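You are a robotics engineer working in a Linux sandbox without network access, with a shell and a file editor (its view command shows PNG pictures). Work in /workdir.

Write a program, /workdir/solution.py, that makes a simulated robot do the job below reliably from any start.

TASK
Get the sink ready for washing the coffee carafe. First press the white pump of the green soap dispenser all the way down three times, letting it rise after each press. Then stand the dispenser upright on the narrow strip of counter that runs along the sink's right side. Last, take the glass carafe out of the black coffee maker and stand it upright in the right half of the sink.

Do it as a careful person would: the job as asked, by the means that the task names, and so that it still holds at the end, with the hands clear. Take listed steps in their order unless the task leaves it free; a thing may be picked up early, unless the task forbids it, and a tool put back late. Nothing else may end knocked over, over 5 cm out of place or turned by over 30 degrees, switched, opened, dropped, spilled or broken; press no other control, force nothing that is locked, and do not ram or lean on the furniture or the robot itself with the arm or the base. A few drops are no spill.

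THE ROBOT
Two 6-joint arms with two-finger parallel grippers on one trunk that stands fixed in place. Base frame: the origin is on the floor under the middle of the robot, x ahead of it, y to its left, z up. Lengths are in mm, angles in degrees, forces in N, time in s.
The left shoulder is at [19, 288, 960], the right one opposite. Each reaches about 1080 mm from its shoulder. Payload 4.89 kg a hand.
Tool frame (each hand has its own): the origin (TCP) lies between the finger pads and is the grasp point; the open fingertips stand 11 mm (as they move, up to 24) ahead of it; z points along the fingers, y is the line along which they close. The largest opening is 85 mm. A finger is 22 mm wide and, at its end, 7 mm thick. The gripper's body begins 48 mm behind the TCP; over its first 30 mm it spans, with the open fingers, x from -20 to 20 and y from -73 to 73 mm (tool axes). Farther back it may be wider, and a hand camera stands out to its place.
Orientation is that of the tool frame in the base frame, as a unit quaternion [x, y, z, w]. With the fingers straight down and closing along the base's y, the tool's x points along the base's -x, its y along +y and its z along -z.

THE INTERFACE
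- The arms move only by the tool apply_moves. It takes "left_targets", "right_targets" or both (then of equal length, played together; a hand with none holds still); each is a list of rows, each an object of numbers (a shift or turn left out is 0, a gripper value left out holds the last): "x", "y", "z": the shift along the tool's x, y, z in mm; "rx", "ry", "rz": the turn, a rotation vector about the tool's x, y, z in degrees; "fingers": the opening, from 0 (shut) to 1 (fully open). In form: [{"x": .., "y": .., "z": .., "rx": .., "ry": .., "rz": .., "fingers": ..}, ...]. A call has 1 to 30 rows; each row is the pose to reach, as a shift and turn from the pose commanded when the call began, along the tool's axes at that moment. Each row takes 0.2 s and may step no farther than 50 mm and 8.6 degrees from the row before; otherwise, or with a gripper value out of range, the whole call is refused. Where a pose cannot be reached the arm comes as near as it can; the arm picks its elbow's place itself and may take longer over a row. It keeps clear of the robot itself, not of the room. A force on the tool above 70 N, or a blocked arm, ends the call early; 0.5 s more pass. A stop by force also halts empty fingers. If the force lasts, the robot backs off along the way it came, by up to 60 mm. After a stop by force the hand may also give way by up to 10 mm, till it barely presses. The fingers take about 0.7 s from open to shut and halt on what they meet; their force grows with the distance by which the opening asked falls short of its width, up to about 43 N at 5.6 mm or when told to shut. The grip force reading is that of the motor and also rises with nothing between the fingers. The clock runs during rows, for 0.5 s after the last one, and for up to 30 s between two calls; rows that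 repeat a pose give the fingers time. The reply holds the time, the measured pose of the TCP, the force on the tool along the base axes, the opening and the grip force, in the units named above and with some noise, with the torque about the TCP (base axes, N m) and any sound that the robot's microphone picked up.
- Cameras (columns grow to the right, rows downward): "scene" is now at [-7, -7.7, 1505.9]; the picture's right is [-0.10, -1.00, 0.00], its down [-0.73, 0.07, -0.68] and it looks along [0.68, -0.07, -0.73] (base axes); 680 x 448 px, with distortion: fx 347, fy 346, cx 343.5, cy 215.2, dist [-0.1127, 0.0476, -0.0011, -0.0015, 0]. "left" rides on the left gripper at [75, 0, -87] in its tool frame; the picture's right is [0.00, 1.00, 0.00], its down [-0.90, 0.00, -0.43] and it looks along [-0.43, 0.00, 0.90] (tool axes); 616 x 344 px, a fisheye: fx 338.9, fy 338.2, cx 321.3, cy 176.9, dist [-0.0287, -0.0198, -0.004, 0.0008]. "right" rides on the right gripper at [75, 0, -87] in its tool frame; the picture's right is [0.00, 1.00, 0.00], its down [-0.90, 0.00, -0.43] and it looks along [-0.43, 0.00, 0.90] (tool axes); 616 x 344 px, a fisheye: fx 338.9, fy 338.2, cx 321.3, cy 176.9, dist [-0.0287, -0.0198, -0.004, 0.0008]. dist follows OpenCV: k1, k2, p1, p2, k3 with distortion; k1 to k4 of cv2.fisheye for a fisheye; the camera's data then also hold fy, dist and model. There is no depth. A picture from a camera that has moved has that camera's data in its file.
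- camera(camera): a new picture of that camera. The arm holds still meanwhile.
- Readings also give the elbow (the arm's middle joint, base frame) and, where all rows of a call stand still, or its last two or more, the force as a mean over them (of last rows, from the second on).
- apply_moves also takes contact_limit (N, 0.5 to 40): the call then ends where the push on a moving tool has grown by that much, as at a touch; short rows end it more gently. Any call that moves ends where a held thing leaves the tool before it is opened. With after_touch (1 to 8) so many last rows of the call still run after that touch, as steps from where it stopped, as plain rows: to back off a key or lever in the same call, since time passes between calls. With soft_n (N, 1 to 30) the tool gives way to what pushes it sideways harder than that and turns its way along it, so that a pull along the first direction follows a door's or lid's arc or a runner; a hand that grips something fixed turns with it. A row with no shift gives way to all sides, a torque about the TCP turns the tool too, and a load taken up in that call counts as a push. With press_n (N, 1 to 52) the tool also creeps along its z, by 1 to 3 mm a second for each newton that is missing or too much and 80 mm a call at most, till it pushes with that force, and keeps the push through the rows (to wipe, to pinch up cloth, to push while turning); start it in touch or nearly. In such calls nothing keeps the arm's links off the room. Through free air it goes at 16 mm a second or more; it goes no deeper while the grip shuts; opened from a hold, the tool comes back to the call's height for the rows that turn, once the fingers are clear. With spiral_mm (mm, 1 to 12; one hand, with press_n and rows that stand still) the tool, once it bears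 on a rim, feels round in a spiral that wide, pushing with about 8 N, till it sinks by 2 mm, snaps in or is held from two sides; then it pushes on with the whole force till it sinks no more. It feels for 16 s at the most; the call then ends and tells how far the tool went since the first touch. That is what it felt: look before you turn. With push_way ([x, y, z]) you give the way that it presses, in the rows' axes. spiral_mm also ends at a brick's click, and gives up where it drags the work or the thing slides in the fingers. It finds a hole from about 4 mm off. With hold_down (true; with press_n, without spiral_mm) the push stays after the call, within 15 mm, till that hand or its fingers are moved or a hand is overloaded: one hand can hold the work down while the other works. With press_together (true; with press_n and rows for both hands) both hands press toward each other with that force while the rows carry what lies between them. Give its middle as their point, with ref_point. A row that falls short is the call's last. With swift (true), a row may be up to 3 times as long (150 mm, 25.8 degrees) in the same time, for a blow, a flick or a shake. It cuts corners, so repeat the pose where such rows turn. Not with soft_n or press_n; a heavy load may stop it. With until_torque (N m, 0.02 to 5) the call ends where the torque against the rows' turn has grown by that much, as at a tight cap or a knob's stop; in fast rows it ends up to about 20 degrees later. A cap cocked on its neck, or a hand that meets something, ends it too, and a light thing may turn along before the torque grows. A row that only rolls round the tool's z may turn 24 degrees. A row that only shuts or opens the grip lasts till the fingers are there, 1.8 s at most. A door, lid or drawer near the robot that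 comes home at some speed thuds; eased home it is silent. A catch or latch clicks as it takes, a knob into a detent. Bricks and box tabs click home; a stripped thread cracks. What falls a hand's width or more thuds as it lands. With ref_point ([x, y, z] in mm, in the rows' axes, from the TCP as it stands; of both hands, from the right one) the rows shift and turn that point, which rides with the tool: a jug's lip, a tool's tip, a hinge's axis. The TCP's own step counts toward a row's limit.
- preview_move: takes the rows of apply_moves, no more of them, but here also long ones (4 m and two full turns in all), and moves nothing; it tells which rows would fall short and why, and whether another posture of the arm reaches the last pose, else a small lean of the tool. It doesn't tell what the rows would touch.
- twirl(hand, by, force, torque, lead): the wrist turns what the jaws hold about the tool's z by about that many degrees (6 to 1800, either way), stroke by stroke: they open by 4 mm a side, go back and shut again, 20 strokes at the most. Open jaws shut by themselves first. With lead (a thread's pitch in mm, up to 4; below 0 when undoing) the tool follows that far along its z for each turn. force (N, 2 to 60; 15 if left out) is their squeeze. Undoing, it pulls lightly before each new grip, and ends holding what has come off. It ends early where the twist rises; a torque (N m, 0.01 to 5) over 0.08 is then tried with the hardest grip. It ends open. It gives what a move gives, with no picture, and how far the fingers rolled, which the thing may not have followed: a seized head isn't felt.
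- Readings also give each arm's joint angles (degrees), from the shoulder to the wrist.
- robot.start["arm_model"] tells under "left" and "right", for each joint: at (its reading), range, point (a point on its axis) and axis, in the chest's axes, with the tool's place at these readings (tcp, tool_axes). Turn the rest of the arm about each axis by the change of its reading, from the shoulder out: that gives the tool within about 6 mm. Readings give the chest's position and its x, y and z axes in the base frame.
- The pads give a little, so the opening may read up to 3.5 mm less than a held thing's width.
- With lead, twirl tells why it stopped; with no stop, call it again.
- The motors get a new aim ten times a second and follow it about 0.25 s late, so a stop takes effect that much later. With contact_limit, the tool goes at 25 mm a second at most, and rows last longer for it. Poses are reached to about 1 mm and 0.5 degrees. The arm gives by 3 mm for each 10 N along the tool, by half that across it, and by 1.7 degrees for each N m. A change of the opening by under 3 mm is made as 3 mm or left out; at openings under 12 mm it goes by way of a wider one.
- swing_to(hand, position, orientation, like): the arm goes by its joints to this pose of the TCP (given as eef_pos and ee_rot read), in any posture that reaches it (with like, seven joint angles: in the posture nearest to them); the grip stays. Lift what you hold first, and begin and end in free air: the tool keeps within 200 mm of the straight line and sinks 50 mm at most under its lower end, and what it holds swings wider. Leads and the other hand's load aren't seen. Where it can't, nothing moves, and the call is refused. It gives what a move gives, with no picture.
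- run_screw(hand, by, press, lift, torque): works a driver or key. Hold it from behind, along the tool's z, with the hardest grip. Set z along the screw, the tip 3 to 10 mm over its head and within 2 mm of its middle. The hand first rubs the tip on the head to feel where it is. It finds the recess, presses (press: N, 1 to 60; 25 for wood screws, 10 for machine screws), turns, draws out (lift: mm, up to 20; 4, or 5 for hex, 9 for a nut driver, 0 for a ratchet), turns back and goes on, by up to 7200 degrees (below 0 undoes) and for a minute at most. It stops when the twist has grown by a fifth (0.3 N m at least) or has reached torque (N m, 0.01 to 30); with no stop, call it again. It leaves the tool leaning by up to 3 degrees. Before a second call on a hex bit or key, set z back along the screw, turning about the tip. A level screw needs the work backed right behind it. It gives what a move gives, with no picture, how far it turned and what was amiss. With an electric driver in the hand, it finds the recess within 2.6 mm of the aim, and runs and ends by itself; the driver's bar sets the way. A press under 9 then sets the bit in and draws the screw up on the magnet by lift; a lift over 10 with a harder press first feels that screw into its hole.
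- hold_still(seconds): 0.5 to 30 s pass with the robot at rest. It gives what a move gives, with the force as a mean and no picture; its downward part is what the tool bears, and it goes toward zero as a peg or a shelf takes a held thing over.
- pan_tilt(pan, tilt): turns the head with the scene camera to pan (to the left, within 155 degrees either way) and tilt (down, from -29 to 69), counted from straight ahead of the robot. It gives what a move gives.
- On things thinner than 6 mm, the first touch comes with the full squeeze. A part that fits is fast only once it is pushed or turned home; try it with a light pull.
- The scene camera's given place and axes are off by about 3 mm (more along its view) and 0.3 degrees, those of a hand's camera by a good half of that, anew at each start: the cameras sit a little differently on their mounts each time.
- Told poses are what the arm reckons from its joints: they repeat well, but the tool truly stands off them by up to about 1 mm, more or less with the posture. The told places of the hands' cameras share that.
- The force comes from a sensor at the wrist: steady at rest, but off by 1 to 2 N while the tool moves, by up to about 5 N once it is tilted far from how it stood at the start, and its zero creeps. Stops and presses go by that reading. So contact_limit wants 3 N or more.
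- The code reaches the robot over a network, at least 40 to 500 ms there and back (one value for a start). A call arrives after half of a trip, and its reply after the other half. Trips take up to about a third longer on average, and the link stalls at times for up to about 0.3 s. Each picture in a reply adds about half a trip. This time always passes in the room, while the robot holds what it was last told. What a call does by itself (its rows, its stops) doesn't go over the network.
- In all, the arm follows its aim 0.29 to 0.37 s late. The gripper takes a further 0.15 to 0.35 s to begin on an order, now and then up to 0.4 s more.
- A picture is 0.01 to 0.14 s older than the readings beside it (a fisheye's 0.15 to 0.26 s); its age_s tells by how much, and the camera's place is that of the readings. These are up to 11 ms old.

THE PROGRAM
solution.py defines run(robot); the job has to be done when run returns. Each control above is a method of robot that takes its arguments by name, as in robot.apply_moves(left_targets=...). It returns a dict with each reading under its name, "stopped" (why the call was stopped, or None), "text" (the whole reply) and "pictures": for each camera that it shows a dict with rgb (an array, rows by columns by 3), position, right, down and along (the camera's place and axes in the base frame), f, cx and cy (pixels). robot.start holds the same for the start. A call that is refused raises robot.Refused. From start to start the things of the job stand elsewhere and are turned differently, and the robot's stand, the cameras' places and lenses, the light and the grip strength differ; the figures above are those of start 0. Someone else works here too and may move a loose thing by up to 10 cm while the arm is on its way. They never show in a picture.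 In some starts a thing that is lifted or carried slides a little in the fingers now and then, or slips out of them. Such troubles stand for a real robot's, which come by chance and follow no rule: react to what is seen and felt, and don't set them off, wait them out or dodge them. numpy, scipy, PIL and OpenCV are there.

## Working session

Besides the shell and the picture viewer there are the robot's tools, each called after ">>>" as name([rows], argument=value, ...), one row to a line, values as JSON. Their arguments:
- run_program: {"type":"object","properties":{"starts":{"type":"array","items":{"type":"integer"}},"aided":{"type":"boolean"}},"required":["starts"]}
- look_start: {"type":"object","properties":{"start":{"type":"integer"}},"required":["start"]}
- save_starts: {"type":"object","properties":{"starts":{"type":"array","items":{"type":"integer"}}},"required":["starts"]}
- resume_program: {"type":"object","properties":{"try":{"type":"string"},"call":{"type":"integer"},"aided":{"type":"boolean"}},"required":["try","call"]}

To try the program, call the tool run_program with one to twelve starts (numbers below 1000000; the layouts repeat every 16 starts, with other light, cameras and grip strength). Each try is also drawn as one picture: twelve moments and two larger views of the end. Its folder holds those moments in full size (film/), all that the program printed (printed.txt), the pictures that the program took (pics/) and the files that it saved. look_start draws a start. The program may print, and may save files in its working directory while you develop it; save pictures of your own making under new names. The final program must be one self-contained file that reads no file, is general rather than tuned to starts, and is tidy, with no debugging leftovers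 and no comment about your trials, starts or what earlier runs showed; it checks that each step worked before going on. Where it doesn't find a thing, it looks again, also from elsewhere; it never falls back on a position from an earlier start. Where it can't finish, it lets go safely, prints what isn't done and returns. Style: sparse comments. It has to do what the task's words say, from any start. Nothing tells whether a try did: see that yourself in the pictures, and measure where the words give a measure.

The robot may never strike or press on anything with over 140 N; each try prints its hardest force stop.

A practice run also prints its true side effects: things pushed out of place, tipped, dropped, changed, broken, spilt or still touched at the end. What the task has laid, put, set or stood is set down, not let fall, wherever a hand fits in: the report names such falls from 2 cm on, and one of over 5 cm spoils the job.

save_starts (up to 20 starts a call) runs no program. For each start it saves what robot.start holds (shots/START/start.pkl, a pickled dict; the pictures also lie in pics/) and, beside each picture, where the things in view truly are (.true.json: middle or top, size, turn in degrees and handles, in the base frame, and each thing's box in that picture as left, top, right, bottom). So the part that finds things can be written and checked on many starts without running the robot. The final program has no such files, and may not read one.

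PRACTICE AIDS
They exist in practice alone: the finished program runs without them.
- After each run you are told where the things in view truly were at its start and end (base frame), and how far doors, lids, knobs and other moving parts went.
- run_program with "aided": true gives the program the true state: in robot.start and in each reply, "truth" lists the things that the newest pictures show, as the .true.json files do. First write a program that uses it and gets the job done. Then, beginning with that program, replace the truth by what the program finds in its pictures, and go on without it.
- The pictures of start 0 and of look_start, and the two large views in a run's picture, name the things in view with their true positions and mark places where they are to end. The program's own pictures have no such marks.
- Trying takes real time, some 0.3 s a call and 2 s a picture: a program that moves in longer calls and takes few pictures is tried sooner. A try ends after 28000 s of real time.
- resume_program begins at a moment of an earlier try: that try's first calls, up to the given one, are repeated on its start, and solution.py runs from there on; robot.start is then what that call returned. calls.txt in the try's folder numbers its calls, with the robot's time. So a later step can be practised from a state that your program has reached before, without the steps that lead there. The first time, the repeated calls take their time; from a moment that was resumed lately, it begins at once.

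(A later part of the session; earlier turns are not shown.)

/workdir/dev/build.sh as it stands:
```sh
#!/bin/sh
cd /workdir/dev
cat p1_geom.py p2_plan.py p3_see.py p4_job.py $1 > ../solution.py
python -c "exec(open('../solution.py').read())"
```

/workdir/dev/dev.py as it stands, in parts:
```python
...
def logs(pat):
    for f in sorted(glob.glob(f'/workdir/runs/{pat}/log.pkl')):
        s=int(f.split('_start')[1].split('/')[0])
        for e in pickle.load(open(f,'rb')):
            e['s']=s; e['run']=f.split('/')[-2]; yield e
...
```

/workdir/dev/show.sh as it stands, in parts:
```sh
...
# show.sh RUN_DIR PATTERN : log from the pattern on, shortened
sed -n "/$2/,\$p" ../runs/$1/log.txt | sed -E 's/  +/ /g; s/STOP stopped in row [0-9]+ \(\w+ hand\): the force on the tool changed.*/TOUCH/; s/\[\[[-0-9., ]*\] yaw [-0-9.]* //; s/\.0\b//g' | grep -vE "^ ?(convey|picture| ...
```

>>> run_program(starts=[203,12,14,5,7,0], aided=true)

```text
start 203: the program ran to its end; ended at 232 s after 108 calls; force stops 0; side effects: none; picture: runs/034_start203/film.png
truly, at the start (base frame, mm): soap dispenser pump middle [972.0, -27.0, 918.0], slid to -0.0 (shut 0.0, open 13.0); soap dispenser middle [964.0, -22.0, 828.0], turned 145.0 degrees; sink counter top [774.0, -117.0, 910.0], turned -135.0 degrees; coffee carafe middle [716.0, -454.0, 997.0], turned 138.0 degrees; kitchen sink top [975.0, -1.0, 760.0], turned -135.0 degrees; coffee maker lid middle [722.0, -501.0, 1161.0], turned to -0.0 degrees (shut 0.0, open 58.0); drip coffee maker middle [722.0, -499.0, 1032.0], turned 163.0 degrees; coffee maker switch middle [754.0, -392.0, 927.0], turned to -0.0 degrees (shut 0.0, open 14.0); paper towel roll middle [870.0, -368.0, 1057.0], turned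 -135.0 degrees
truly, at the end (base frame, mm): soap dispenser pump middle [850.0, -195.0, 1068.0], slid to -0.0 (shut 0.0, open 13.0); soap dispenser middle [843.0, -188.0, 978.0], turned 133.0 degrees; sink counter top [774.0, -117.0, 910.0], turned -135.0 degrees; coffee carafe middle [995.0, -40.0, 815.0], turned 115.0 degrees; kitchen sink top [975.0, -1.0, 760.0], turned -135.0 degrees; paper towel roll middle [870.0, -368.0, 1057.0], turned -135.0 degrees; lid middle [988.0, -320.0, 1153.0], turned -120.0 degrees; lid middle [1071.0, -244.0, 1096.0], turned -125.0 degrees; soap refill bottle middle [988.0, -320.0, 1034.0], turned -120.0 degrees; dish soap bottle middle [1071.0, -244.0, 1007.0], turned -125.0 degrees; coffee maker switch middle [754.0, -392.0, 927.0], turned to -0.0 degrees (shut 0.0, open 14.0); drip coffee maker cord middle [904.0, -433.0, 1055.0]; drip coffee maker plug middle [1000.0, -389.0, 1255.0], turned -135.0 degrees; outlet test button middle [1031.0, -378.0, 1267.0], slid to -0.0 (shut 0.0, open 3.0); coffee maker lid middle [722.0, -501.0, 1161.0], turned to -0.0 degrees (shut 0.0, open 58.0)
truly, parts that move: soap dispenser pump slides from 0 (shut) to 13 (open) mm: -0 at the start, -0 to 13 on the way, -0 at the end; coffee maker lid turns from 0 (shut) to 58 (open) degrees: -0 at the start, -0 to -0 on the way, -0 at the end; coffee maker switch turns from 0 (shut) to 14 (open) degrees: -0 at the start, -0 to -0 on the way, -0 at the end; mug cabinet right door turns from 0 (shut) to 105 (open) degrees: 0 at the start, 0 to 0 on the way, 0 at the end; faucet lever turns from 0 (shut) to 28 (open) degrees: -0 at the start, -0 to -0 on the way, -0 at the end; outlet test button slides from 0 (shut) to 3 (open) mm: -0 at the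 start, -0 to -0 on the way, -0 at the end
Done.

start 12: the program ran to its end; ended at 226 s after 88 calls; force stops 0; side effects: none; picture: runs/034_start12/film.png
truly, at the start (base frame, mm): soap dispenser pump middle [891.0, 62.0, 918.0], slid to -0.0 (shut 0.0, open 13.0); soap dispenser middle [895.0, 71.0, 828.0], turned 66.0 degrees; sink counter top [774.0, -117.0, 910.0], turned -135.0 degrees; coffee carafe middle [716.0, -454.0, 997.0], turned 138.0 degrees; kitchen sink top [975.0, -1.0, 760.0], turned -135.0 degrees; coffee maker lid middle [722.0, -501.0, 1161.0], turned to -0.0 degrees (shut 0.0, open 58.0)
truly, at the end (base frame, mm): soap dispenser pump middle [823.0, -165.0, 1068.0], slid to -0.0 (shut 0.0, open 13.0); soap dispenser middle [820.0, -155.0, 978.0], turned 106.0 degrees; sink counter top [774.0, -117.0, 910.0], turned -135.0 degrees; coffee carafe middle [996.0, -39.0, 815.0], turned 115.0 degrees; kitchen sink top [975.0, -1.0, 760.0], turned -135.0 degrees; paper towel roll middle [870.0, -368.0, 1057.0], turned -135.0 degrees; lid middle [988.0, -320.0, 1153.0], turned -120.0 degrees; lid middle [1071.0, -244.0, 1096.0], turned -125.0 degrees; soap refill bottle middle [988.0, -320.0, 1034.0], turned -120.0 degrees; dish soap bottle middle [1071.0, -244.0, 1007.0], turned -125.0 degrees; coffee maker switch middle [754.0, -392.0, 927.0], turned to -0.0 degrees (shut 0.0, open 14.0)
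truly, parts that move: soap dispenser pump slides from 0 (shut) to 13 (open) mm: -0 at the start, -0 to 13 on the way, -0 at the end; coffee maker lid turns from 0 (shut) to 58 (open) degrees: -0 at the start, -0 to -0 on the way, -0 at the end; faucet lever turns from 0 (shut) to 28 (open) degrees: -0 at the start, -0 to -0 on the way, -0 at the end; coffee maker switch turns from 0 (shut) to 14 (open) degrees: -0 at the start, -0 to -0 on the way, -0 at the end
Done.

start 14: the program ran to its end; ended at 286 s after 112 calls; force stops 0; side effects: none; picture: runs/034_start14/film.png
truly, at the start (base frame, mm): soap dispenser pump middle [1013.0, 144.0, 918.0], slid to -0.0 (shut 0.0, open 13.0); soap dispenser middle [1022.0, 139.0, 828.0], turned -29.0 degrees; sink counter top [774.0, -46.0, 910.0], turned -135.0 degrees; coffee carafe middle [716.0, -383.0, 997.0], turned 138.0 degrees; coffee maker lid middle [722.0, -430.0, 1161.0], turned to -0.0 degrees (shut 0.0, open 58.0); drip coffee maker middle [722.0, -429.0, 1032.0], turned 163.0 degrees
truly, at the end (base frame, mm): soap dispenser pump middle [837.0, -113.0, 1068.0], slid to -0.0 (shut 0.0, open 13.0); soap dispenser middle [844.0, -119.0, 978.0], turned -36.0 degrees; sink counter top [774.0, -46.0, 910.0], turned -135.0 degrees; coffee carafe middle [1010.0, 42.0, 815.0], turned 116.0 degrees; kitchen sink top [975.0, 70.0, 760.0], turned -135.0 degrees; lid middle [988.0, -249.0, 1153.0], turned -120.0 degrees; lid middle [1071.0, -173.0, 1096.0], turned -125.0 degrees; paper towel roll middle [870.0, -297.0, 1057.0], turned -135.0 degrees; soap refill bottle middle [988.0, -249.0, 1034.0], turned -120.0 degrees; coffee maker lid middle [722.0, -430.0, 1161.0],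 turned to -0.0 degrees (shut 0.0, open 58.0); dish soap bottle middle [1071.0, -173.0, 1007.0], turned -125.0 degrees; drip coffee maker middle [722.0, -429.0, 1032.0], turned 163.0 degrees; drip coffee maker plug middle [1000.0, -318.0, 1255.0], turned -135.0 degrees; small skillet middle [633.0, -682.0, 1229.0], turned -135.0 degrees; drip coffee maker cord middle [904.0, -363.0, 1055.0]; coffee maker switch middle [754.0, -321.0, 927.0], turned to -0.0 degrees (shut 0.0, open 14.0)
truly, parts that move: soap dispenser pump slides from 0 (shut) to 13 (open) mm: -0 at the start, -0 to 13 on the way, -0 at the end; coffee maker lid turns from 0 (shut) to 58 (open) degrees: -0 at the start, -0 to -0 on the way, -0 at the end; faucet lever turns from 0 (shut) to 28 (open) degrees: -0 at the start, -0 to -0 on the way, -0 at the end; coffee maker switch turns from 0 (shut) to 14 (open) degrees: -0 at the start, -0 to -0 on the way, -0 at the end
Done.

start 5: the program ran to its end; ended at 275 s after 123 calls; force stops 0; side effects: none; picture: runs/034_start5/film.png
truly, at the start (base frame, mm): soap dispenser pump middle [556.0, 710.0, 918.0], slid to -0.0 (shut 0.0, open 13.0); soap dispenser middle [563.0, 704.0, 828.0], turned -39.0 degrees; sink counter top [630.0, 415.0, 910.0], turned -90.0 degrees; coffee carafe middle [827.0, 135.0, 997.0], turned -177.0 degrees; kitchen sink top [690.0, 639.0, 760.0], turned -90.0 degrees
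truly, at the end (base frame, mm): soap dispenser pump middle [724.0, 417.0, 1068.0], slid to -0.0 (shut 0.0, open 13.0); soap dispenser middle [731.0, 409.0, 978.0], turned -49.0 degrees; sink counter top [630.0, 415.0, 910.0], turned -90.0 degrees; coffee carafe middle [680.0, 655.0, 815.0], turned 120.0 degrees; kitchen sink top [690.0, 639.0, 760.0], turned -90.0 degrees; lid middle [925.0, 422.0, 1153.0], turned -75.0 degrees; lid middle [930.0, 535.0, 1096.0], turned -80.0 degrees; paper towel roll middle [875.0, 305.0, 1057.0], turned -90.0 degrees; drip coffee maker plug middle [982.0, 382.0, 1255.0], turned -90.0 degrees; soap refill bottle middle [925.0, 422.0, 1034.0], turned -75.0 degrees; dish soap bottle middle [930.0, 535.0, 1007.0], turned -80.0 degrees; drip coffee maker cord middle [946.0, 282.0, 1055.0]; coffee maker lid middle [865.0, 106.0, 1161.0], turned to -0.0 degrees (shut 0.0, open 58.0); coffee maker switch middle [811.0, 206.0, 927.0], turned to -0.0 degrees (shut 0.0, open 14.0); sink stopper middle [932.0, 650.0, 932.0], turned -90.0 degrees; drip coffee maker middle [863.0, 107.0, 1032.0], turned -152.0 degrees
truly, parts that move: soap dispenser pump slides from 0 (shut) to 13 (open) mm: -0 at the start, -0 to 13 on the way, -0 at the end; faucet lever turns from 0 (shut) to 28 (open) degrees: -0 at the start, -0 to -0 on the way, -0 at the end; coffee maker switch turns from 0 (shut) to 14 (open) degrees: -0 at the start, -0 to -0 on the way, -0 at the end; coffee maker lid turns from 0 (shut) to 58 (open) degrees: -0 at the start, -0 to -0 on the way, -0 at the end
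Done.

start 7: the program ran to its end; ended at 280 s after 110 calls; force stops 0; side effects: none; picture: runs/034_start7/film.png
truly, at the start (base frame, mm): soap dispenser pump middle [765.0, 744.0, 918.0], slid to -0.0 (shut 0.0, open 13.0); soap dispenser middle [757.0, 750.0, 828.0], turned 145.0 degrees; sink counter top [580.0, 465.0, 910.0], turned -90.0 degrees; coffee carafe middle [777.0, 185.0, 997.0], turned -177.0 degrees; kitchen sink top [640.0, 689.0, 760.0], turned -90.0 degrees; lid middle [880.0, 585.0, 1096.0], turned -80.0 degrees; lid middle [875.0, 472.0, 1153.0], turned -75.0 degrees; coffee maker lid middle [815.0, 156.0, 1161.0], turned to -0.0 degrees (shut 0.0, open 58.0)
truly, at the end (base frame, mm): soap dispenser pump middle [689.0, 455.0, 1068.0], slid to -0.0 (shut 0.0, open 13.0); soap dispenser middle [681.0, 462.0, 978.0], turned 139.0 degrees; sink counter top [580.0, 465.0, 910.0], turned -90.0 degrees; coffee carafe middle [632.0, 705.0, 815.0], turned 121.0 degrees; kitchen sink top [640.0, 689.0, 760.0], turned -90.0 degrees; lid middle [875.0, 472.0, 1153.0], turned -75.0 degrees; lid middle [880.0, 585.0, 1096.0], turned -80.0 degrees; paper towel roll middle [825.0, 355.0, 1057.0], turned -90.0 degrees; soap refill bottle middle [875.0, 472.0, 1034.0], turned -75.0 degrees; drip coffee maker plug middle [932.0, 432.0, 1255.0], turned -90.0 degrees; outlet reset button middle [948.0, 462.0, 1243.0], slid to 3.0 (shut 0.0, open 3.0); dish soap bottle middle [880.0, 585.0, 1007.0], turned -80.0 degrees; outlet test button middle [946.0, 462.0, 1267.0], slid to -0.0 (shut 0.0, open 3.0); drip coffee maker cord middle [896.0, 332.0, 1055.0]; sink stopper middle [882.0, 700.0, 932.0], turned -90.0 degrees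; coffee maker switch middle [761.0, 256.0, 927.0], turned to -0.0 degrees (shut 0.0, open 14.0)
truly, parts that move: soap dispenser pump slides from 0 (shut) to 13 (open) mm: -0 at the start, -0 to 13 on the way, -0 at the end; coffee maker lid turns from 0 (shut) to 58 (open) degrees: -0 at the start, -0 to -0 on the way, -0 at the end; faucet lever turns from 0 (shut) to 28 (open) degrees: -0 at the start, -0 to -0 on the way, -0 at the end; coffee maker switch turns from 0 (shut) to 14 (open) degrees: -0 at the start, -0 to -0 on the way, -0 at the end; outlet reset button slides from 0 (shut) to 3 (open) mm: 3 at the start, 3 to 3 on the way, 3 at the end; outlet test button slides from 0 (shut) to 3 (open) mm: -0 at the start, -0 to -0 on the way, -0 at the end
Done.

start 0: the program ran to its end; ended at 282 s after 126 calls; force stops 0; side effects: none; picture: runs/034_start0/film.png
truly, at the start (base frame, mm): soap dispenser pump middle [939.0, 86.0, 918.0], slid to -0.0 (shut 0.0, open 13.0); soap dispenser middle [941.0, 96.0, 828.0], turned 78.0 degrees; sink counter top [704.0, -46.0, 910.0], turned -135.0 degrees; coffee carafe middle [645.0, -383.0, 997.0], turned 138.0 degrees; kitchen sink top [904.0, 70.0, 760.0], turned -135.0 degrees; coffee maker lid middle [651.0, -430.0, 1161.0], turned to -0.0 degrees (shut 0.0, open 58.0); drip coffee maker middle [651.0, -429.0, 1032.0], turned 163.0 degrees; coffee maker switch middle [684.0, -321.0, 927.0], turned to -0.0 degrees (shut 0.0, open 14.0); paper towel roll middle [799.0, -297.0, 1057.0], turned -135.0 degrees
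truly, at the end (base frame, mm): soap dispenser pump middle [776.0, -129.0, 1068.0], slid to -0.0 (shut 0.0, open 13.0); soap dispenser middle [772.0, -120.0, 978.0], turned 109.0 degrees; sink counter top [704.0, -46.0, 910.0], turned -135.0 degrees; coffee carafe middle [931.0, 60.0, 815.0], turned 95.0 degrees; kitchen sink top [904.0, 70.0, 760.0], turned -135.0 degrees; lid middle [917.0, -249.0, 1153.0], turned -120.0 degrees; paper towel roll middle [799.0, -297.0, 1057.0], turned -135.0 degrees; lid middle [1001.0, -173.0, 1096.0], turned -125.0 degrees; coffee maker lid middle [651.0, -430.0, 1161.0], turned to -0.0 degrees (shut 0.0, open 58.0); soap refill bottle middle [917.0, -249.0, 1034.0], turned -120.0 degrees; dish soap bottle middle [1001.0, -173.0, 1007.0], turned -125.0 degrees; drip coffee maker plug middle [929.0, -318.0, 1255.0], turned -135.0 degrees; drip coffee maker cord middle [833.0, -363.0, 1055.0]; coffee maker switch middle [684.0, -321.0, 927.0], turned to -0.0 degrees (shut 0.0, open 14.0); drip coffee maker middle [651.0, -429.0, 1032.0], turned 163.0 degrees; outlet test button middle [960.0, -307.0, 1267.0], slid to -0.0 (shut 0.0, open 3.0)
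truly, parts that move: soap dispenser pump slides from 0 (shut) to 13 (open) mm: -0 at the start, -0 to 13 on the way, -0 at the end; coffee maker lid turns from 0 (shut) to 58 (open) degrees: -0 at the start, -0 to -0 on the way, -0 at the end; coffee maker switch turns from 0 (shut) to 14 (open) degrees: -0 at the start, -0 to -0 on the way, -0 at the end; faucet lever turns from 0 (shut) to 28 (open) degrees: -0 at the start, -0 to -0 on the way, -0 at the end; outlet test button slides from 0 (shut) to 3 (open) mm: -0 at the start, -0 to -0 on the way, -0 at the end
Done.
```

```bash
cd /workdir/dev; for s in 203 12 14 5 7 0; do echo == $s; grep -E "in hand|plan lean|inject|take |locate|deliver|False" ../runs/034_start$s/log.txt | sed -E 's/ +/ /g; s/\.0\b//g; s/\[\[[-0-9., ]*\] yaw/T yaw/; s/(locate|take) (\w+) (\w+) \[[^]]*\] -?[0-9]+/\1 \2 \3/' | cut -c1-150; done
```

```text
== 203
 locate dispenser None K [ 65. 199.3 760. ] yaw 10.2 T yaw 145 tilt 0 [760, 897]] (0.4s)
 plan lean 40 at [ -6.2 0. 129.4] goal [100. -3. 910.] yaw 0 merit 42 50 way gap 26 slack 26 (0.7s)
 take dispenser True K [ 68.4 201.5 760. ] yaw 7.8 T yaw 145 tilt 0 [760, 897]] (0.7s)
 in hand q 0.22 dispenser moved [ -0.2 -0.6 -31.3] planned foot 815.5 T yaw 145 tilt 1 [778, 916]]
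 convey False (0.0s)
 deliver [ 68.4 201.5 760. ] yaw 7.8 (0.1s)
 locate dispenser None K [ 66.7 200.8 760. ] yaw 8.9 T yaw 145 tilt 0 [760, 897]] (0.5s)
 plan lean 40 at [-10.5 3.8 129.4] goal [100. -3. 910.] yaw -0 merit 41 42 way gap 26 slack 9 (0.9s)
 take dispenser True K [ 70.6 202.1 760. ] yaw 7.6 T yaw 145 tilt 0 [760, 897]] (0.8s)
 in hand q 0.68 dispenser moved [-1.7 1.9 -0.2] planned foot 814.8 T yaw 141 tilt 1 [814, 952]]
 convey False (0.0s)
 deliver [100. -3. 910.] yaw -0 (0.2s)
 locate dispenser None K [ 98.7 -2. 910. ] yaw -0.3 T yaw 133 tilt 0 [910, 1047]] (0.6s)
 locate carafe None K [ 218.3 -279.1 942. ] yaw -177.6 T yaw 138 tilt 0 [942, 1053]] (0.7s)
 plan lean 40 at [92.2 -0. 75.8] goal [120. 205. 760.] yaw 160 merit 20 17 way gap 28 slack 13 (1.5s)
 take carafe True K [ 218. -278.3 942. ] yaw -177.1 T yaw 138 tilt 0 [942, 1053]] (0.4s)
 convey False (0.0s)
 in hand q 0.81 angle 0.2 slide [1.4 0.7 0.7] T yaw 115 tilt 0 [760, 872]]
 deliver [120. 205. 760.] yaw 160 (0.2s)
 locate carafe None K [120.7 203.8 760. ] yaw 160 T yaw 115 tilt 0 [760, 871]] (2.1s)
 locate dispenser None K [ 98.5 -2.1 910. ] yaw -0.6 T yaw 133 tilt 0 [910, 1047]] (0.6s)
== 12
 locate dispenser None K [-47.9 210.8 760. ] yaw -70.7 T yaw 66 tilt 0 [760, 897]] (0.7s)
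 plan lean 30 at [ -1.7 -0.6 130.1] goal [ 60. -3. 910.] yaw -30 merit 23 24 way gap 26 slack 16 (0.7s)
 take dispenser True K [-45.8 210.2 760. ] yaw -68.8 T yaw 66 tilt 0 [760, 897]] (0.7s)
 in hand q 0.83 dispenser moved [ 1.5 -2.8 -0.7] planned foot 814.5 T yaw 67 tilt 1 [815, 952]]
 convey False (0.0s)
 deliver [ 60. -3. 910.] yaw -30 (0.1s)
 locate dispenser None K [ 59. 3.1 910. ] yaw -29.3 T yaw 106 tilt 0 [910, 1047]] (1.0s)
 locate carafe None K [ 216.9 -279.5 942. ] yaw -177.1 T yaw 138 tilt 0 [942, 1053]] (0.6s)
 plan lean 40 at [92.2 -0. 75.8] goal [120. 205. 760.] yaw 160 merit 22 17 way gap 25 slack 12 (1.3s)
 take carafe True K [ 216.3 -279.2 942. ] yaw -177 T yaw 138 tilt 0 [942, 1053]] (0.4s)
 convey False (0.0s)
 in hand q 0.85 angle 0.7 slide [ 0.3 0.5 -0.2] T yaw 115 tilt 0 [762, 874]]
 deliver [120. 205. 760.] yaw 160 (0.2s)
 locate carafe None K [120.9 204.8 760. ] yaw 160 T yaw 115 tilt 0 [760, 871]] (1.9s)
 locate dispenser None K [ 58.4 5.1 910. ] yaw -30.3 T yaw 106 tilt 0 [910, 1047]] (0.7s)
== 14
 locate dispenser None K [ 38.8 304.7 760. ] yaw -166.3 T yaw -29 tilt 0 [760, 897]] (0.5s)
 plan lean 30 at [ 1.8 -0. 136.1] goal [100. -3. 910.] yaw -170 merit 36 49 way gap 26 slack 14 (0.8s)
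!! inject grip
 take dispenser True K [ 41.8 306.6 760. ] yaw -161.3 T yaw -29 tilt 0 [760, 897]] (0.8s)
 in hand q 0.60 dispenser moved [ 0.4 -0.3 -14.6] planned foot 814.5 T yaw -26 tilt 0 [802, 939]]
 convey False (0.0s)
 deliver [ 41.8 306.6 760. ] yaw -161.3 (0.2s)
 locate dispenser None K [ 41.1 305.6 760. ] yaw -159.8 T yaw -26 tilt 0 [760, 897]] (0.6s)
 plan lean 45 at [ 8.1 1.4 134.8] goal [100. -3. 910.] yaw -170 merit 25 77 way gap 26 slack 44 (0.8s)
 take dispenser True K [ 42.7 307. 760. ] yaw -161.1 T yaw -26 tilt 0 [760, 897]] (0.9s)
 in hand q 0.42 dispenser moved [-0.3 2.1 -0.9] planned foot 814 T yaw -27 tilt 1 [813, 951]]
 convey False (0.0s)
 deliver [100. -3. 910.] yaw -170 (0.2s)
 locate dispenser None K [ 99. -3.5 910. ] yaw -173 T yaw -36 tilt 0 [910, 1047]] (1.1s)
 locate carafe None K [ 214.8 -279.8 942. ] yaw -176.9 T yaw 138 tilt 0 [942, 1053]] (0.9s)
 plan lean 40 at [92.2 -0. 75.8] goal [120. 224. 760.] yaw 160 merit 24 17 way gap 25 slack 20 (1.3s)
 take carafe True K [ 215.6 -278.8 942. ] yaw -177.2 T yaw 138 tilt 0 [942, 1053]] (0.4s)
 convey False (0.0s)
 in hand q 0.91 angle 0.3 slide [ 5.5 -1.1 2.4] T yaw 116 tilt 0 [760, 871]]
 deliver [120. 224. 760.] yaw 160 (0.2s)
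 locate carafe None K [121.1 222.9 760. ] yaw 160.8 T yaw 116 tilt 0 [760, 871]] (2.1s)
 locate dispenser None K [ 97.8 -1.2 910. ] yaw -167.6 T yaw -36 tilt 0 [910, 1047]] (0.7s)
== 5
 locate dispenser None K [-68.9 290. 760. ] yaw 140.8 T yaw -39 tilt 0 [760, 897]] (0.7s)
 plan lean 0 at [ -0. -0. 127.7] goal [100. -3. 910.] yaw 120 merit 27 58 way gap 21 slack 49 (1.0s)
!! inject grip
 take dispenser True K [-67.9 290.3 760. ] yaw 140.6 T yaw -39 tilt 0 [760, 897]] (0.8s)
 in hand q 0.76 dispenser moved [ -0.1 1. -19.8] planned foot 814.4 T yaw -39 tilt 0 [796, 933]]
 convey False (0.0s)
 deliver [-67.9 290.3 760. ] yaw 140.6 (0.1s)
 locate dispenser None K [-66.9 289.4 760. ] yaw 140.6 T yaw -39 tilt 0 [760, 897]] (0.8s)
 plan lean 15 at [ -0.7 0. 129.8] goal [100. -3. 910.] yaw -170 merit 29 48 way gap 24 slack 45 (1.0s)
 take dispenser True K [-66.8 290.4 760. ] yaw 140.7 T yaw -39 tilt 0 [760, 897]] (0.3s)
 in hand q 0.88 dispenser moved [ -1.3 -1.4 -49.7] planned foot 814 T yaw -35 tilt 1 [764, 901]]
 convey False (0.0s)
 deliver [-66.8 290.4 760. ] yaw 140.7 (0.1s)
 locate dispenser None K [-67.6 287.3 760. ] yaw 144.3 T yaw -36 tilt 0 [760, 897]] (0.8s)
 plan lean 0 at [ 0. -0. 127.7] goal [100. -3. 910.] yaw 130 merit 18 58 way gap 21 slack 48 (1.1s)
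 take dispenser True K [-67.2 287.5 760. ] yaw 144.1 T yaw -36 tilt 0 [760, 897]] (0.3s)
 in hand q 0.73 dispenser moved [-1.6 -0.3 2.9] planned foot 814.6 T yaw -35 tilt 0 [814, 951]]
 convey False (0.0s)
 deliver [100. -3. 910.] yaw 130 (0.2s)
 locate dispenser None K [ 99.9 -3.9 910. ] yaw 130.6 T yaw -49 tilt 0 [910, 1047]] (1.3s)
 locate carafe None K [ 218.9 -277.3 942. ] yaw -176.9 T yaw -177 tilt 0 [942, 1053]] (1.2s)
 plan lean 40 at [92.2 -0. 75.8] goal [ 60. 224. 760.] yaw 120 merit 23 47 way gap 23 slack 28 (1.5s)
 take carafe True K [ 218.9 -276.8 942. ] yaw -177 T yaw -177 tilt 0 [942, 1053]] (0.4s)
 convey False (0.0s)
 in hand q 0.76 angle -0.3 slide [-1.1 -0.3 0.9] T yaw 120 tilt 0 [760, 871]]
 deliver [ 60. 224. 760.] yaw 120 (0.2s)
 locate carafe None K [ 58.9 223.7 760. ] yaw 120.9 T yaw 120 tilt 0 [760, 871]] (1.9s)
 locate dispenser None K [ 99.5 -3.7 910. ] yaw 130.7 T yaw -49 tilt 0 [910, 1047]] (0.7s)
== 7
 locate dispenser None K [175.5 285. 760. ] yaw -34.5 T yaw 145 tilt 0 [760, 897]] (0.6s)
 plan lean 40 at [ -8.5 -7.2 129.4] goal [100. -3. 910.] yaw -40 merit 46 45 way gap 26 slack 35 (0.9s)
!! inject grip
 take dispenser True K [177.8 285.7 760. ] yaw -36.2 T yaw 145 tilt 0 [760, 897]] (0.3s)
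 in hand q 0.55 dispenser moved [ -2.5 2.5 -12.7] planned foot 814.8 T yaw 144 tilt 1 [802, 940]]
 convey False (0.0s)
 deliver [177.8 285.7 760. ] yaw -36.2 (0.1s)
 locate dispenser None K [175.6 285.9 760. ] yaw -35.3 T yaw 144 tilt 0 [760, 897]] (0.7s)
 plan lean 45 at [-12.5 -4.5 128.8] goal [100. -3. 910.] yaw -40 merit 43 44 way gap 26 slack 27 (1.0s)
 take dispenser True K [178.7 285.4 760. ] yaw -35.3 T yaw 144 tilt 1 [760, 897]] (0.3s)
 in hand q 0.52 dispenser moved [-0.7 -0.7 -0.1] planned foot 814.6 T yaw 144 tilt 1 [814, 951]]
 convey False (0.0s)
 deliver [100. -3. 910.] yaw -40 (0.2s)
 locate dispenser None K [100.8 -2.7 910. ] yaw -41.6 T yaw 139 tilt 0 [910, 1047]] (0.5s)
 locate carafe None K [ 218. -278.2 942. ] yaw -177 T yaw -177 tilt 0 [942, 1053]] (1.1s)
 plan lean 40 at [92.2 -0. 75.8] goal [ 60. 224. 760.] yaw 120 merit 23 50 way gap 28 slack 24 (1.8s)
 take carafe True K [ 217.8 -277.7 942. ] yaw -177 T yaw -177 tilt 0 [942, 1053]] (0.4s)
 in hand q 0.72 angle 40.9 slide [14.7 -0.5 -7.3] T yaw 121 tilt 43 [750, 938]]
 in hand q 0.77 angle 24.4 slide [10.4 -0.7 -3.6] T yaw 121 tilt 26 [753, 921]]
 in hand q 0.77 angle 1.8 slide [ 2.6 -0.5 1.1] T yaw 121 tilt 2 [759, 876]]
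 deliver [ 60. 224. 760.] yaw 120 (0.6s)
 locate carafe None K [ 61.4 221.7 760. ] yaw 120.7 T yaw 121 tilt 0 [760, 871]] (1.2s)
 locate dispenser None K [100.3 -2.4 910. ] yaw -39.7 T yaw 139 tilt 0 [910, 1047]] (0.5s)
== 0
 locate dispenser None K [ 67.7 268. 760. ] yaw -59.2 T yaw 78 tilt 0 [760, 897]] (0.6s)
 plan lean 40 at [ -8.5 -7.2 129.4] goal [100. -3. 910.] yaw -70 merit 48 54 way gap 26 slack 29 (0.7s)
!! inject grip
 take dispenser True K [ 68.3 269.2 760. ] yaw -56.3 T yaw 78 tilt 0 [760, 897]] (0.3s)
 in hand q 0.38 dispenser moved [ 0.5 -1.5 -31.7] planned foot 815.1 T yaw 116 tilt 2 [782, 921]]
 convey False (0.0s)
 deliver [ 68.3 269.2 760. ] yaw -56.3 (0.1s)
 locate dispenser None K [ 71.8 274.1 760. ] yaw -17.9 T yaw 117 tilt 0 [760, 897]] (0.6s)
 plan lean 20 at [ -1.1 0. 130.1] goal [100. -3. 910.] yaw -30 merit 37 47 way gap 26 slack 19 (0.9s)
 take dispenser True K [ 73.6 274.2 760. ] yaw -18 T yaw 117 tilt 1 [760, 897]] (0.3s)
 in hand q 0.70 dispenser moved [ -0.4 -2. -24.6] planned foot 814.5 T yaw 118 tilt 0 [791, 928]]
 convey False (0.0s)
 deliver [ 73.6 274.2 760. ] yaw -18 (0.2s)
 locate dispenser None K [ 72.1 274. 760. ] yaw -16.8 T yaw 118 tilt 0 [760, 897]] (0.6s)
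 plan lean 40 at [ -6.2 0. 129.4] goal [100. -3. 910.] yaw -30 merit 52 54 way gap 26 slack 28 (0.8s)
 take dispenser True K [ 74.4 274.4 760. ] yaw -11 T yaw 118 tilt 0 [760, 897]] (0.3s)
 in hand q 0.53 dispenser moved [-2.4 -0.6 0.2] planned foot 814.7 T yaw 128 tilt 0 [815, 952]]
 convey False (0.0s)
 deliver [100. -3. 910.] yaw -30 (0.2s)
 locate dispenser None K [ 99.3 -3.3 910. ] yaw -26.2 T yaw 109 tilt 0 [910, 1047]] (0.7s)
 locate carafe None K [ 215.5 -278.6 942. ] yaw -177.2 T yaw 138 tilt 0 [942, 1053]] (0.7s)
 plan lean 40 at [92.2 -0. 75.8] goal [100. 224. 760.] yaw 140 merit 22 35 way gap 26 slack 22 (1.4s)
 take carafe True K [ 216.2 -278.4 942. ] yaw -177.3 T yaw 139 tilt 0 [942, 1053]] (0.4s)
 convey False (0.0s)
 in hand q 0.80 angle 12.1 slide [ 7.5 -0.6 -8.3] T yaw 96 tilt 6 [758, 886]]
 in hand q 0.81 angle 5.7 slide [ 4.2 -0.7 -3.6] T yaw 95 tilt 3 [759, 878]]
 deliver [100. 224. 760.] yaw 140 (0.4s)
 locate carafe None K [ 98.9 223. 760. ] yaw 141 T yaw 95 tilt 0 [760, 871]] (1.9s)
 locate dispenser None K [ 99.5 -3.5 910. ] yaw -26.2 T yaw 109 tilt 0 [910, 1047]] (0.7s)
```

```bash
cd /workdir/dev; for s in 203 5 0; do echo == $s; grep -B2 -A7 "take dispenser" ../runs/034_start$s/log.txt | grep -E "#|take" | sed -E 's/ +/ /g; s/\.0\b//g; s/STOP stopped in row [0-9]+ \(\w+ hand\): the force on the tool changed.*/TOUCH/; s/take dispenser.*/--take/' | cut -c1-190; done; python - <<'E'
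from dev import *
ims=[]
for s in (203,5,0):
    for e in logs(f'034_start{s}'):
        if e['opening']<36 and e['opening']>5 and e['tag'] in('convey',) and len(ims)<9 and e['tool'][2,3]<1000 and e['opening']>15:
            im=(255*(e['pic']['rgb']/255.)**0.7).astype(np.uint8)[:,60:556].copy(); cv2.putText(im,f"{s} o{e['opening']}",(5,20),0,.7,(255,255,0),2); ims.append(im)
ims+= [ims[0]*0]*(9-len(ims))
cv2.imwrite('o.png',np.vstack([np.hstack(ims[i:i+3]) for i in (0,3,6)])[...,::-1])
E
```

```text
== 203
 #47 t 89 l n3 cl - at [958.8 -18.9 889.3] F [ 0.7 0.3 -0.9] o 30.7 
 --take
 #48 t 91.2 l n14 cl 10 at [960. -19.3 929.6] F [ 0.4 0. -4.1] o 22.1 [[964, -22, 832] yaw 145 tilt 0 [763, 901]] STOP stopped in row 9 (left hand): the held thing left the tool; the command
 #49 t 92.6 l n3 cl - at [960.1 -19.5 929.1] F [ 0.3 0.3 -4.1] o 22.1 [[964, -22, 831] yaw 145 tilt 0 [763, 900]] 
 #50 t 94.6 l n6 cl 10 at [959.5 -19.9 945. ] F [-0.1 0. -4. ] o 22.1 [[963, -22, 847] yaw 145 tilt 1 [778, 916]] 
 #52 t 96.2 l n3 cl 10 at [960.8 -18.7 944.1] F [ 0.1 -0.1 -3.4] o 22.1 [[965, -22, 846] yaw 145 tilt 0 [778, 915]] 
 #66 t 126.1 l n3 cl - at [957.9 -14.5 890.1] F [ 0.8 0.1 -0.6] o 30.7 
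 --take
 #67 t 129.7 l n14 cl 10 at [960.4 -14.8 944.2] F [ 0.4 -0.5 -4. ] o 30.7 [[967, -23, 883] yaw 141 tilt 1 [814, 952]] 
 #69 t 135.3 l n23 cl - at [ 838.9 -178.9 1095.2] F [ 0.8 -1.1 -4. ] o 30.7 [[843, -188, 1034] yaw 133 tilt 0 [965, 1102]] 
 #70 t 136.4 l n0 cl - at [ 838.9 -178.8 1095.2] F [ 0.5 -1.1 -3.9] o 30.7 [[843, -188, 1034] yaw 133 tilt 0 [965, 1102]] 
== 5
 #41 t 83 l n8 cl - at [563.3 705.2 906.2] F [-0.2 -0.2 0. ] o 64.1 
 #42 t 85 l n3 cl - at [563.3 705.2 906.2] F [-0.7 -0.3 -0.3] o 29.9 
 --take
 #43 t 87.9 l n10 cl 10 at [563.4 703.6 942.1] F [-0.5 0. -3.2] o 29.9 [[564, 703, 864] yaw -39 tilt 0 [796, 933]] 
 #45 t 89.8 l n4 cl 10 at [564.8 703.8 943.2] F [-0.2 0.3 -3.1] o 29.9 [[565, 703, 866] yaw -39 tilt 0 [797, 934]] 
 #46 t 91 l n0 cl - at [564.8 703.8 943.2] F [-0.5 0.2 -3.1] o 29.9 [[565, 703, 866] yaw -39 tilt 0 [797, 934]] 
 #62 t 124.6 l n3 cl - at [564.7 703.1 889.9] F [-0.7 0.1 0.1] o 31 
 --take
 #63 t 128.2 l n14 cl 10 at [564.1 703.5 943.8] F [ 0.3 -0.2 -3.5] o 22.7 [[564, 702, 832] yaw -35 tilt 1 [764, 901]] 
 #65 t 130 l n3 cl 10 at [565. 704.1 944.8] F [-0.1 -0.1 -3.3] o 22.7 [[564, 702, 834] yaw -35 tilt 1 [765, 903]] 
 #66 t 131.2 l n0 cl - at [564.9 704.2 944.8] F [ 0.3 0.5 -3.3] o 22.7 [[564, 702, 834] yaw -35 tilt 1 [765, 903]] 
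 #79 t 158.8 l n3 cl - at [562.8 701.8 888.5] F [-0.2 0. 0.7] o 30.2 
 --take
 #80 t 162.4 l n14 cl 10 at [563.8 701.6 942.3] F [-0.5 0.7 -3.2] o 30.2 [[565, 701, 883] yaw -35 tilt 0 [814, 951]] 
 #82 t 168.4 l n24 cl - at [ 730.9 409.8 1092.6] F [-0.1 0.6 -2.6] o 30.2 [[731, 409, 1033] yaw -49 tilt 0 [964, 1101]] 
 #83 t 169.5 l n0 cl - at [ 730.9 409.8 1092.6] F [-0.4 0.3 -2.7] o 30.2 [[731, 409, 1033] yaw -49 tilt 0 [964, 1102]] 
== 0
 #45 t 88 l n4 cl - at [935.1 106. 894.3] F [-0.4 -0.1 0.1] o 64 
 #46 t 90 l n3 cl - at [935.1 106.2 894.3] F [0.2 0.2 0.6] o 30.7 
 --take
 #47 t 93.4 l n13 cl 10 at [935.3 105.5 944.5] F [-0.3 0. -3.2] o 22.1 [[946, 93, 852] yaw 116 tilt 2 [782, 921]] 
 #49 t 95.1 l n3 cl 10 at [936.3 105.9 944. ] F [-0.4 -0.2 -2.4] o 22.1 [[947, 94, 851] yaw 116 tilt 2 [782, 921]] 
 #50 t 96.3 l n0 cl - at [936.3 106. 944.1] F [ 0. -0.2 -2.5] o 22.1 [[947, 94, 851] yaw 116 tilt 2 [782, 921]] 
 #63 t 125.3 l n3 cl - at [947.3 97.2 890.3] F [0.1 0.2 0.2] o 30.7 
 --take
 #64 t 128.9 l n14 cl 10 at [948.4 97.1 944.6] F [-0.2 0. -2.8] o 30.1 [[949, 95, 859] yaw 118 tilt 0 [791, 928]] 
 #66 t 130.9 l n4 cl 10 at [947.6 96.9 945. ] F [-0.1 0.1 -2.5] o 30.1 [[948, 95, 859] yaw 118 tilt 0 [791, 928]] 
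 #67 t 132.2 l n0 cl - at [947.8 96.7 945.3] F [ 0. 0.1 -2.5] o 30.1 [[948, 95, 860] yaw 118 tilt 0 [791, 928]] 
 #83 t 166.3 l n3 cl - at [945.7 101.7 889.3] F [0. 0.4 0.4] o 30.7 
 --take
 #84 t 170.1 l n15 cl 10 at [945.4 100.2 944.2] F [-0.4 -0.3 -2.5] o 30.7 [[949, 95, 884] yaw 128 tilt 0 [815, 952]] 
 #86 t 175.6 l n21 cl - at [ 769.9 -113.1 1095.3] F [ 0.1 -0.1 -2.1] o 30.7 [[772, -120, 1035] yaw 109 tilt 0 [966, 1103]] 
 #87 t 176.8 l n0 cl - at [ 770. -113.1 1095.3] F [ 0.1 -0.1 -2.1] o 30.7 [[772, -120, 1035] yaw 109 tilt 0 [966, 1103]] 
```

View /workdir/dev/o.png

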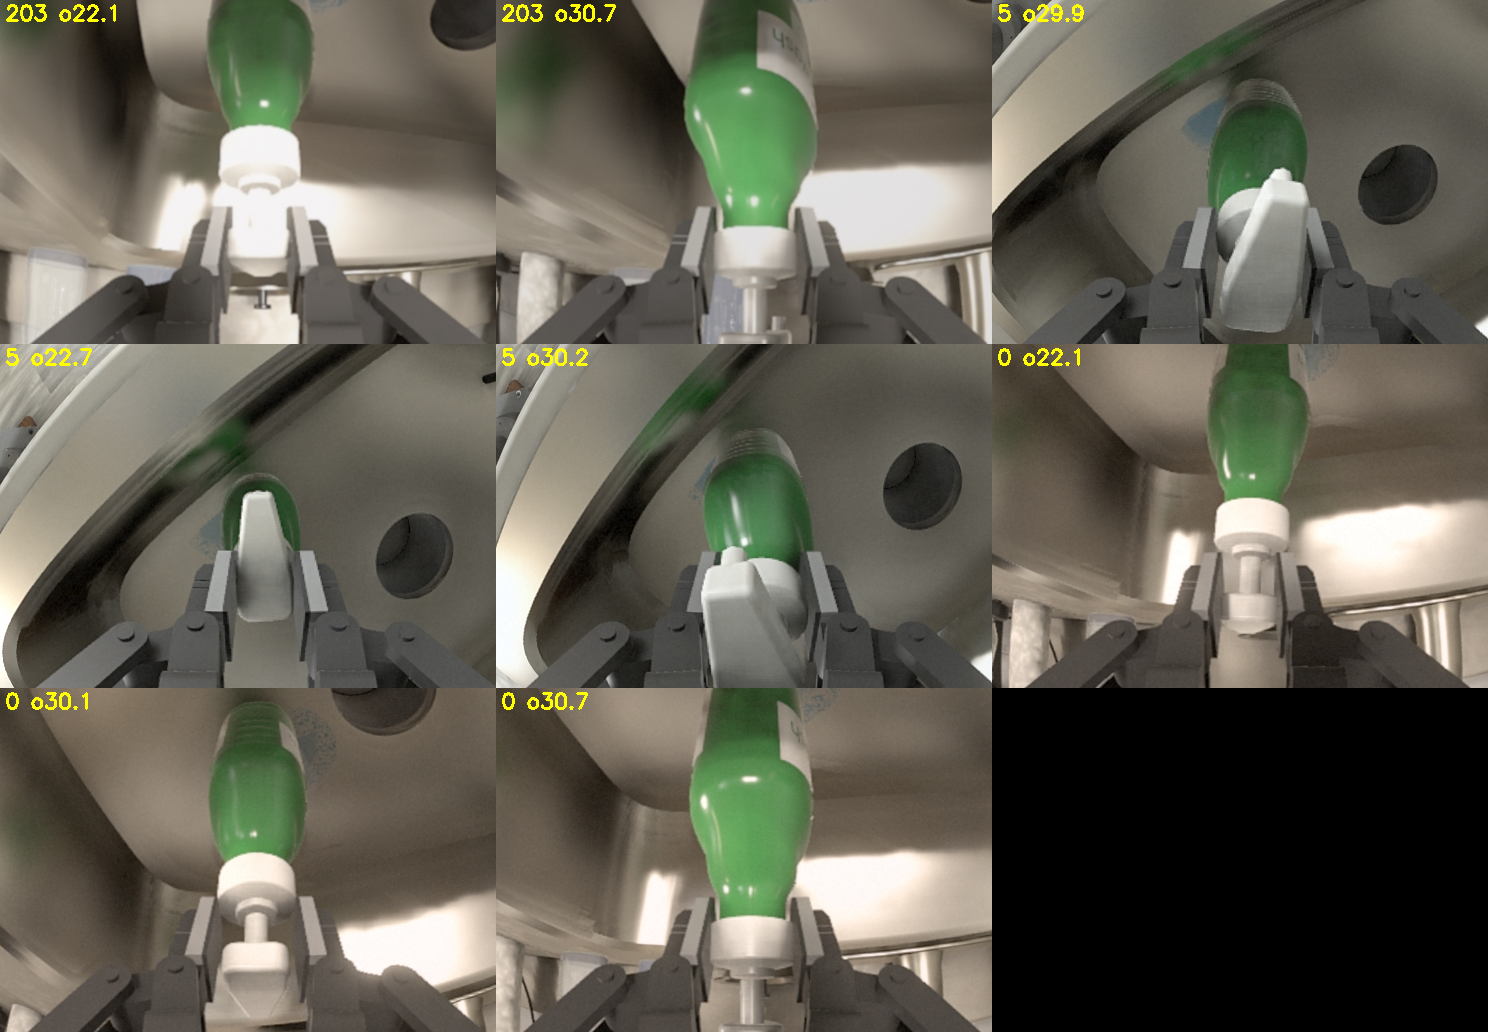

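```bash
cd /workdir/dev; ls -d ../runs/00[2-6]* ../runs/01[89]* | tr '\n' ' '; for f in ../runs/006*/log.txt; do echo $f $(grep -n -i -E "left the|open(ing)? 22|22\.[0-9]$" $f | head -3 | cut -c1-120); done; ./build.sh p5_debug.py
```

```text
../runs/002_start1 ../runs/003_start2 ../runs/004_start2 ../runs/005_start2 ../runs/006_start0 ../runs/006_start1 ../runs/006_start11 ../runs/006_start13 ../runs/006_start14 ../runs/006_start3 ../runs/006_start5 ../runs/006_start7 ../runs/018_start27 ../runs/018_start33 ../runs/018_start34 ../runs/018_start35 ../runs/018_start36 ../runs/019_start27 ../runs/006_start0/log.txt
../runs/006_start1/log.txt
../runs/006_start11/log.txt
../runs/006_start13/log.txt
../runs/006_start14/log.txt
../runs/006_start3/log.txt
../runs/006_start5/log.txt 42:lifted t 95.1 F [-0.9 -0.7 -2.9] M [0.07, 0.0, 0.0] open 14.0 22.5 45:out t 102.1 F [-0.3 -0.3 -1.6] M [0.03, 0.21, -0.03] open 14.0 22.7 50:over t 112.3 F [-2.4 -0.2 -2.3] M [0.17, -0.14, 0.16] open 13.7 22.1
../runs/006_start7/log.txt 44:lifted t 111.3 F [-1.4 1.6 -0.8] M [-0.15, 0.17, -0.1] open 14.1 22.4 52:over t 130.4 F [-0.8 2.6 -0.1] M [0.04, 0.11, -0.04] open 13.5 22.0 59:down t 137.7 F [-0.8 2.8 1.8] M [-0.15, -0.02, -0.02] open 13.5 22.2
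```

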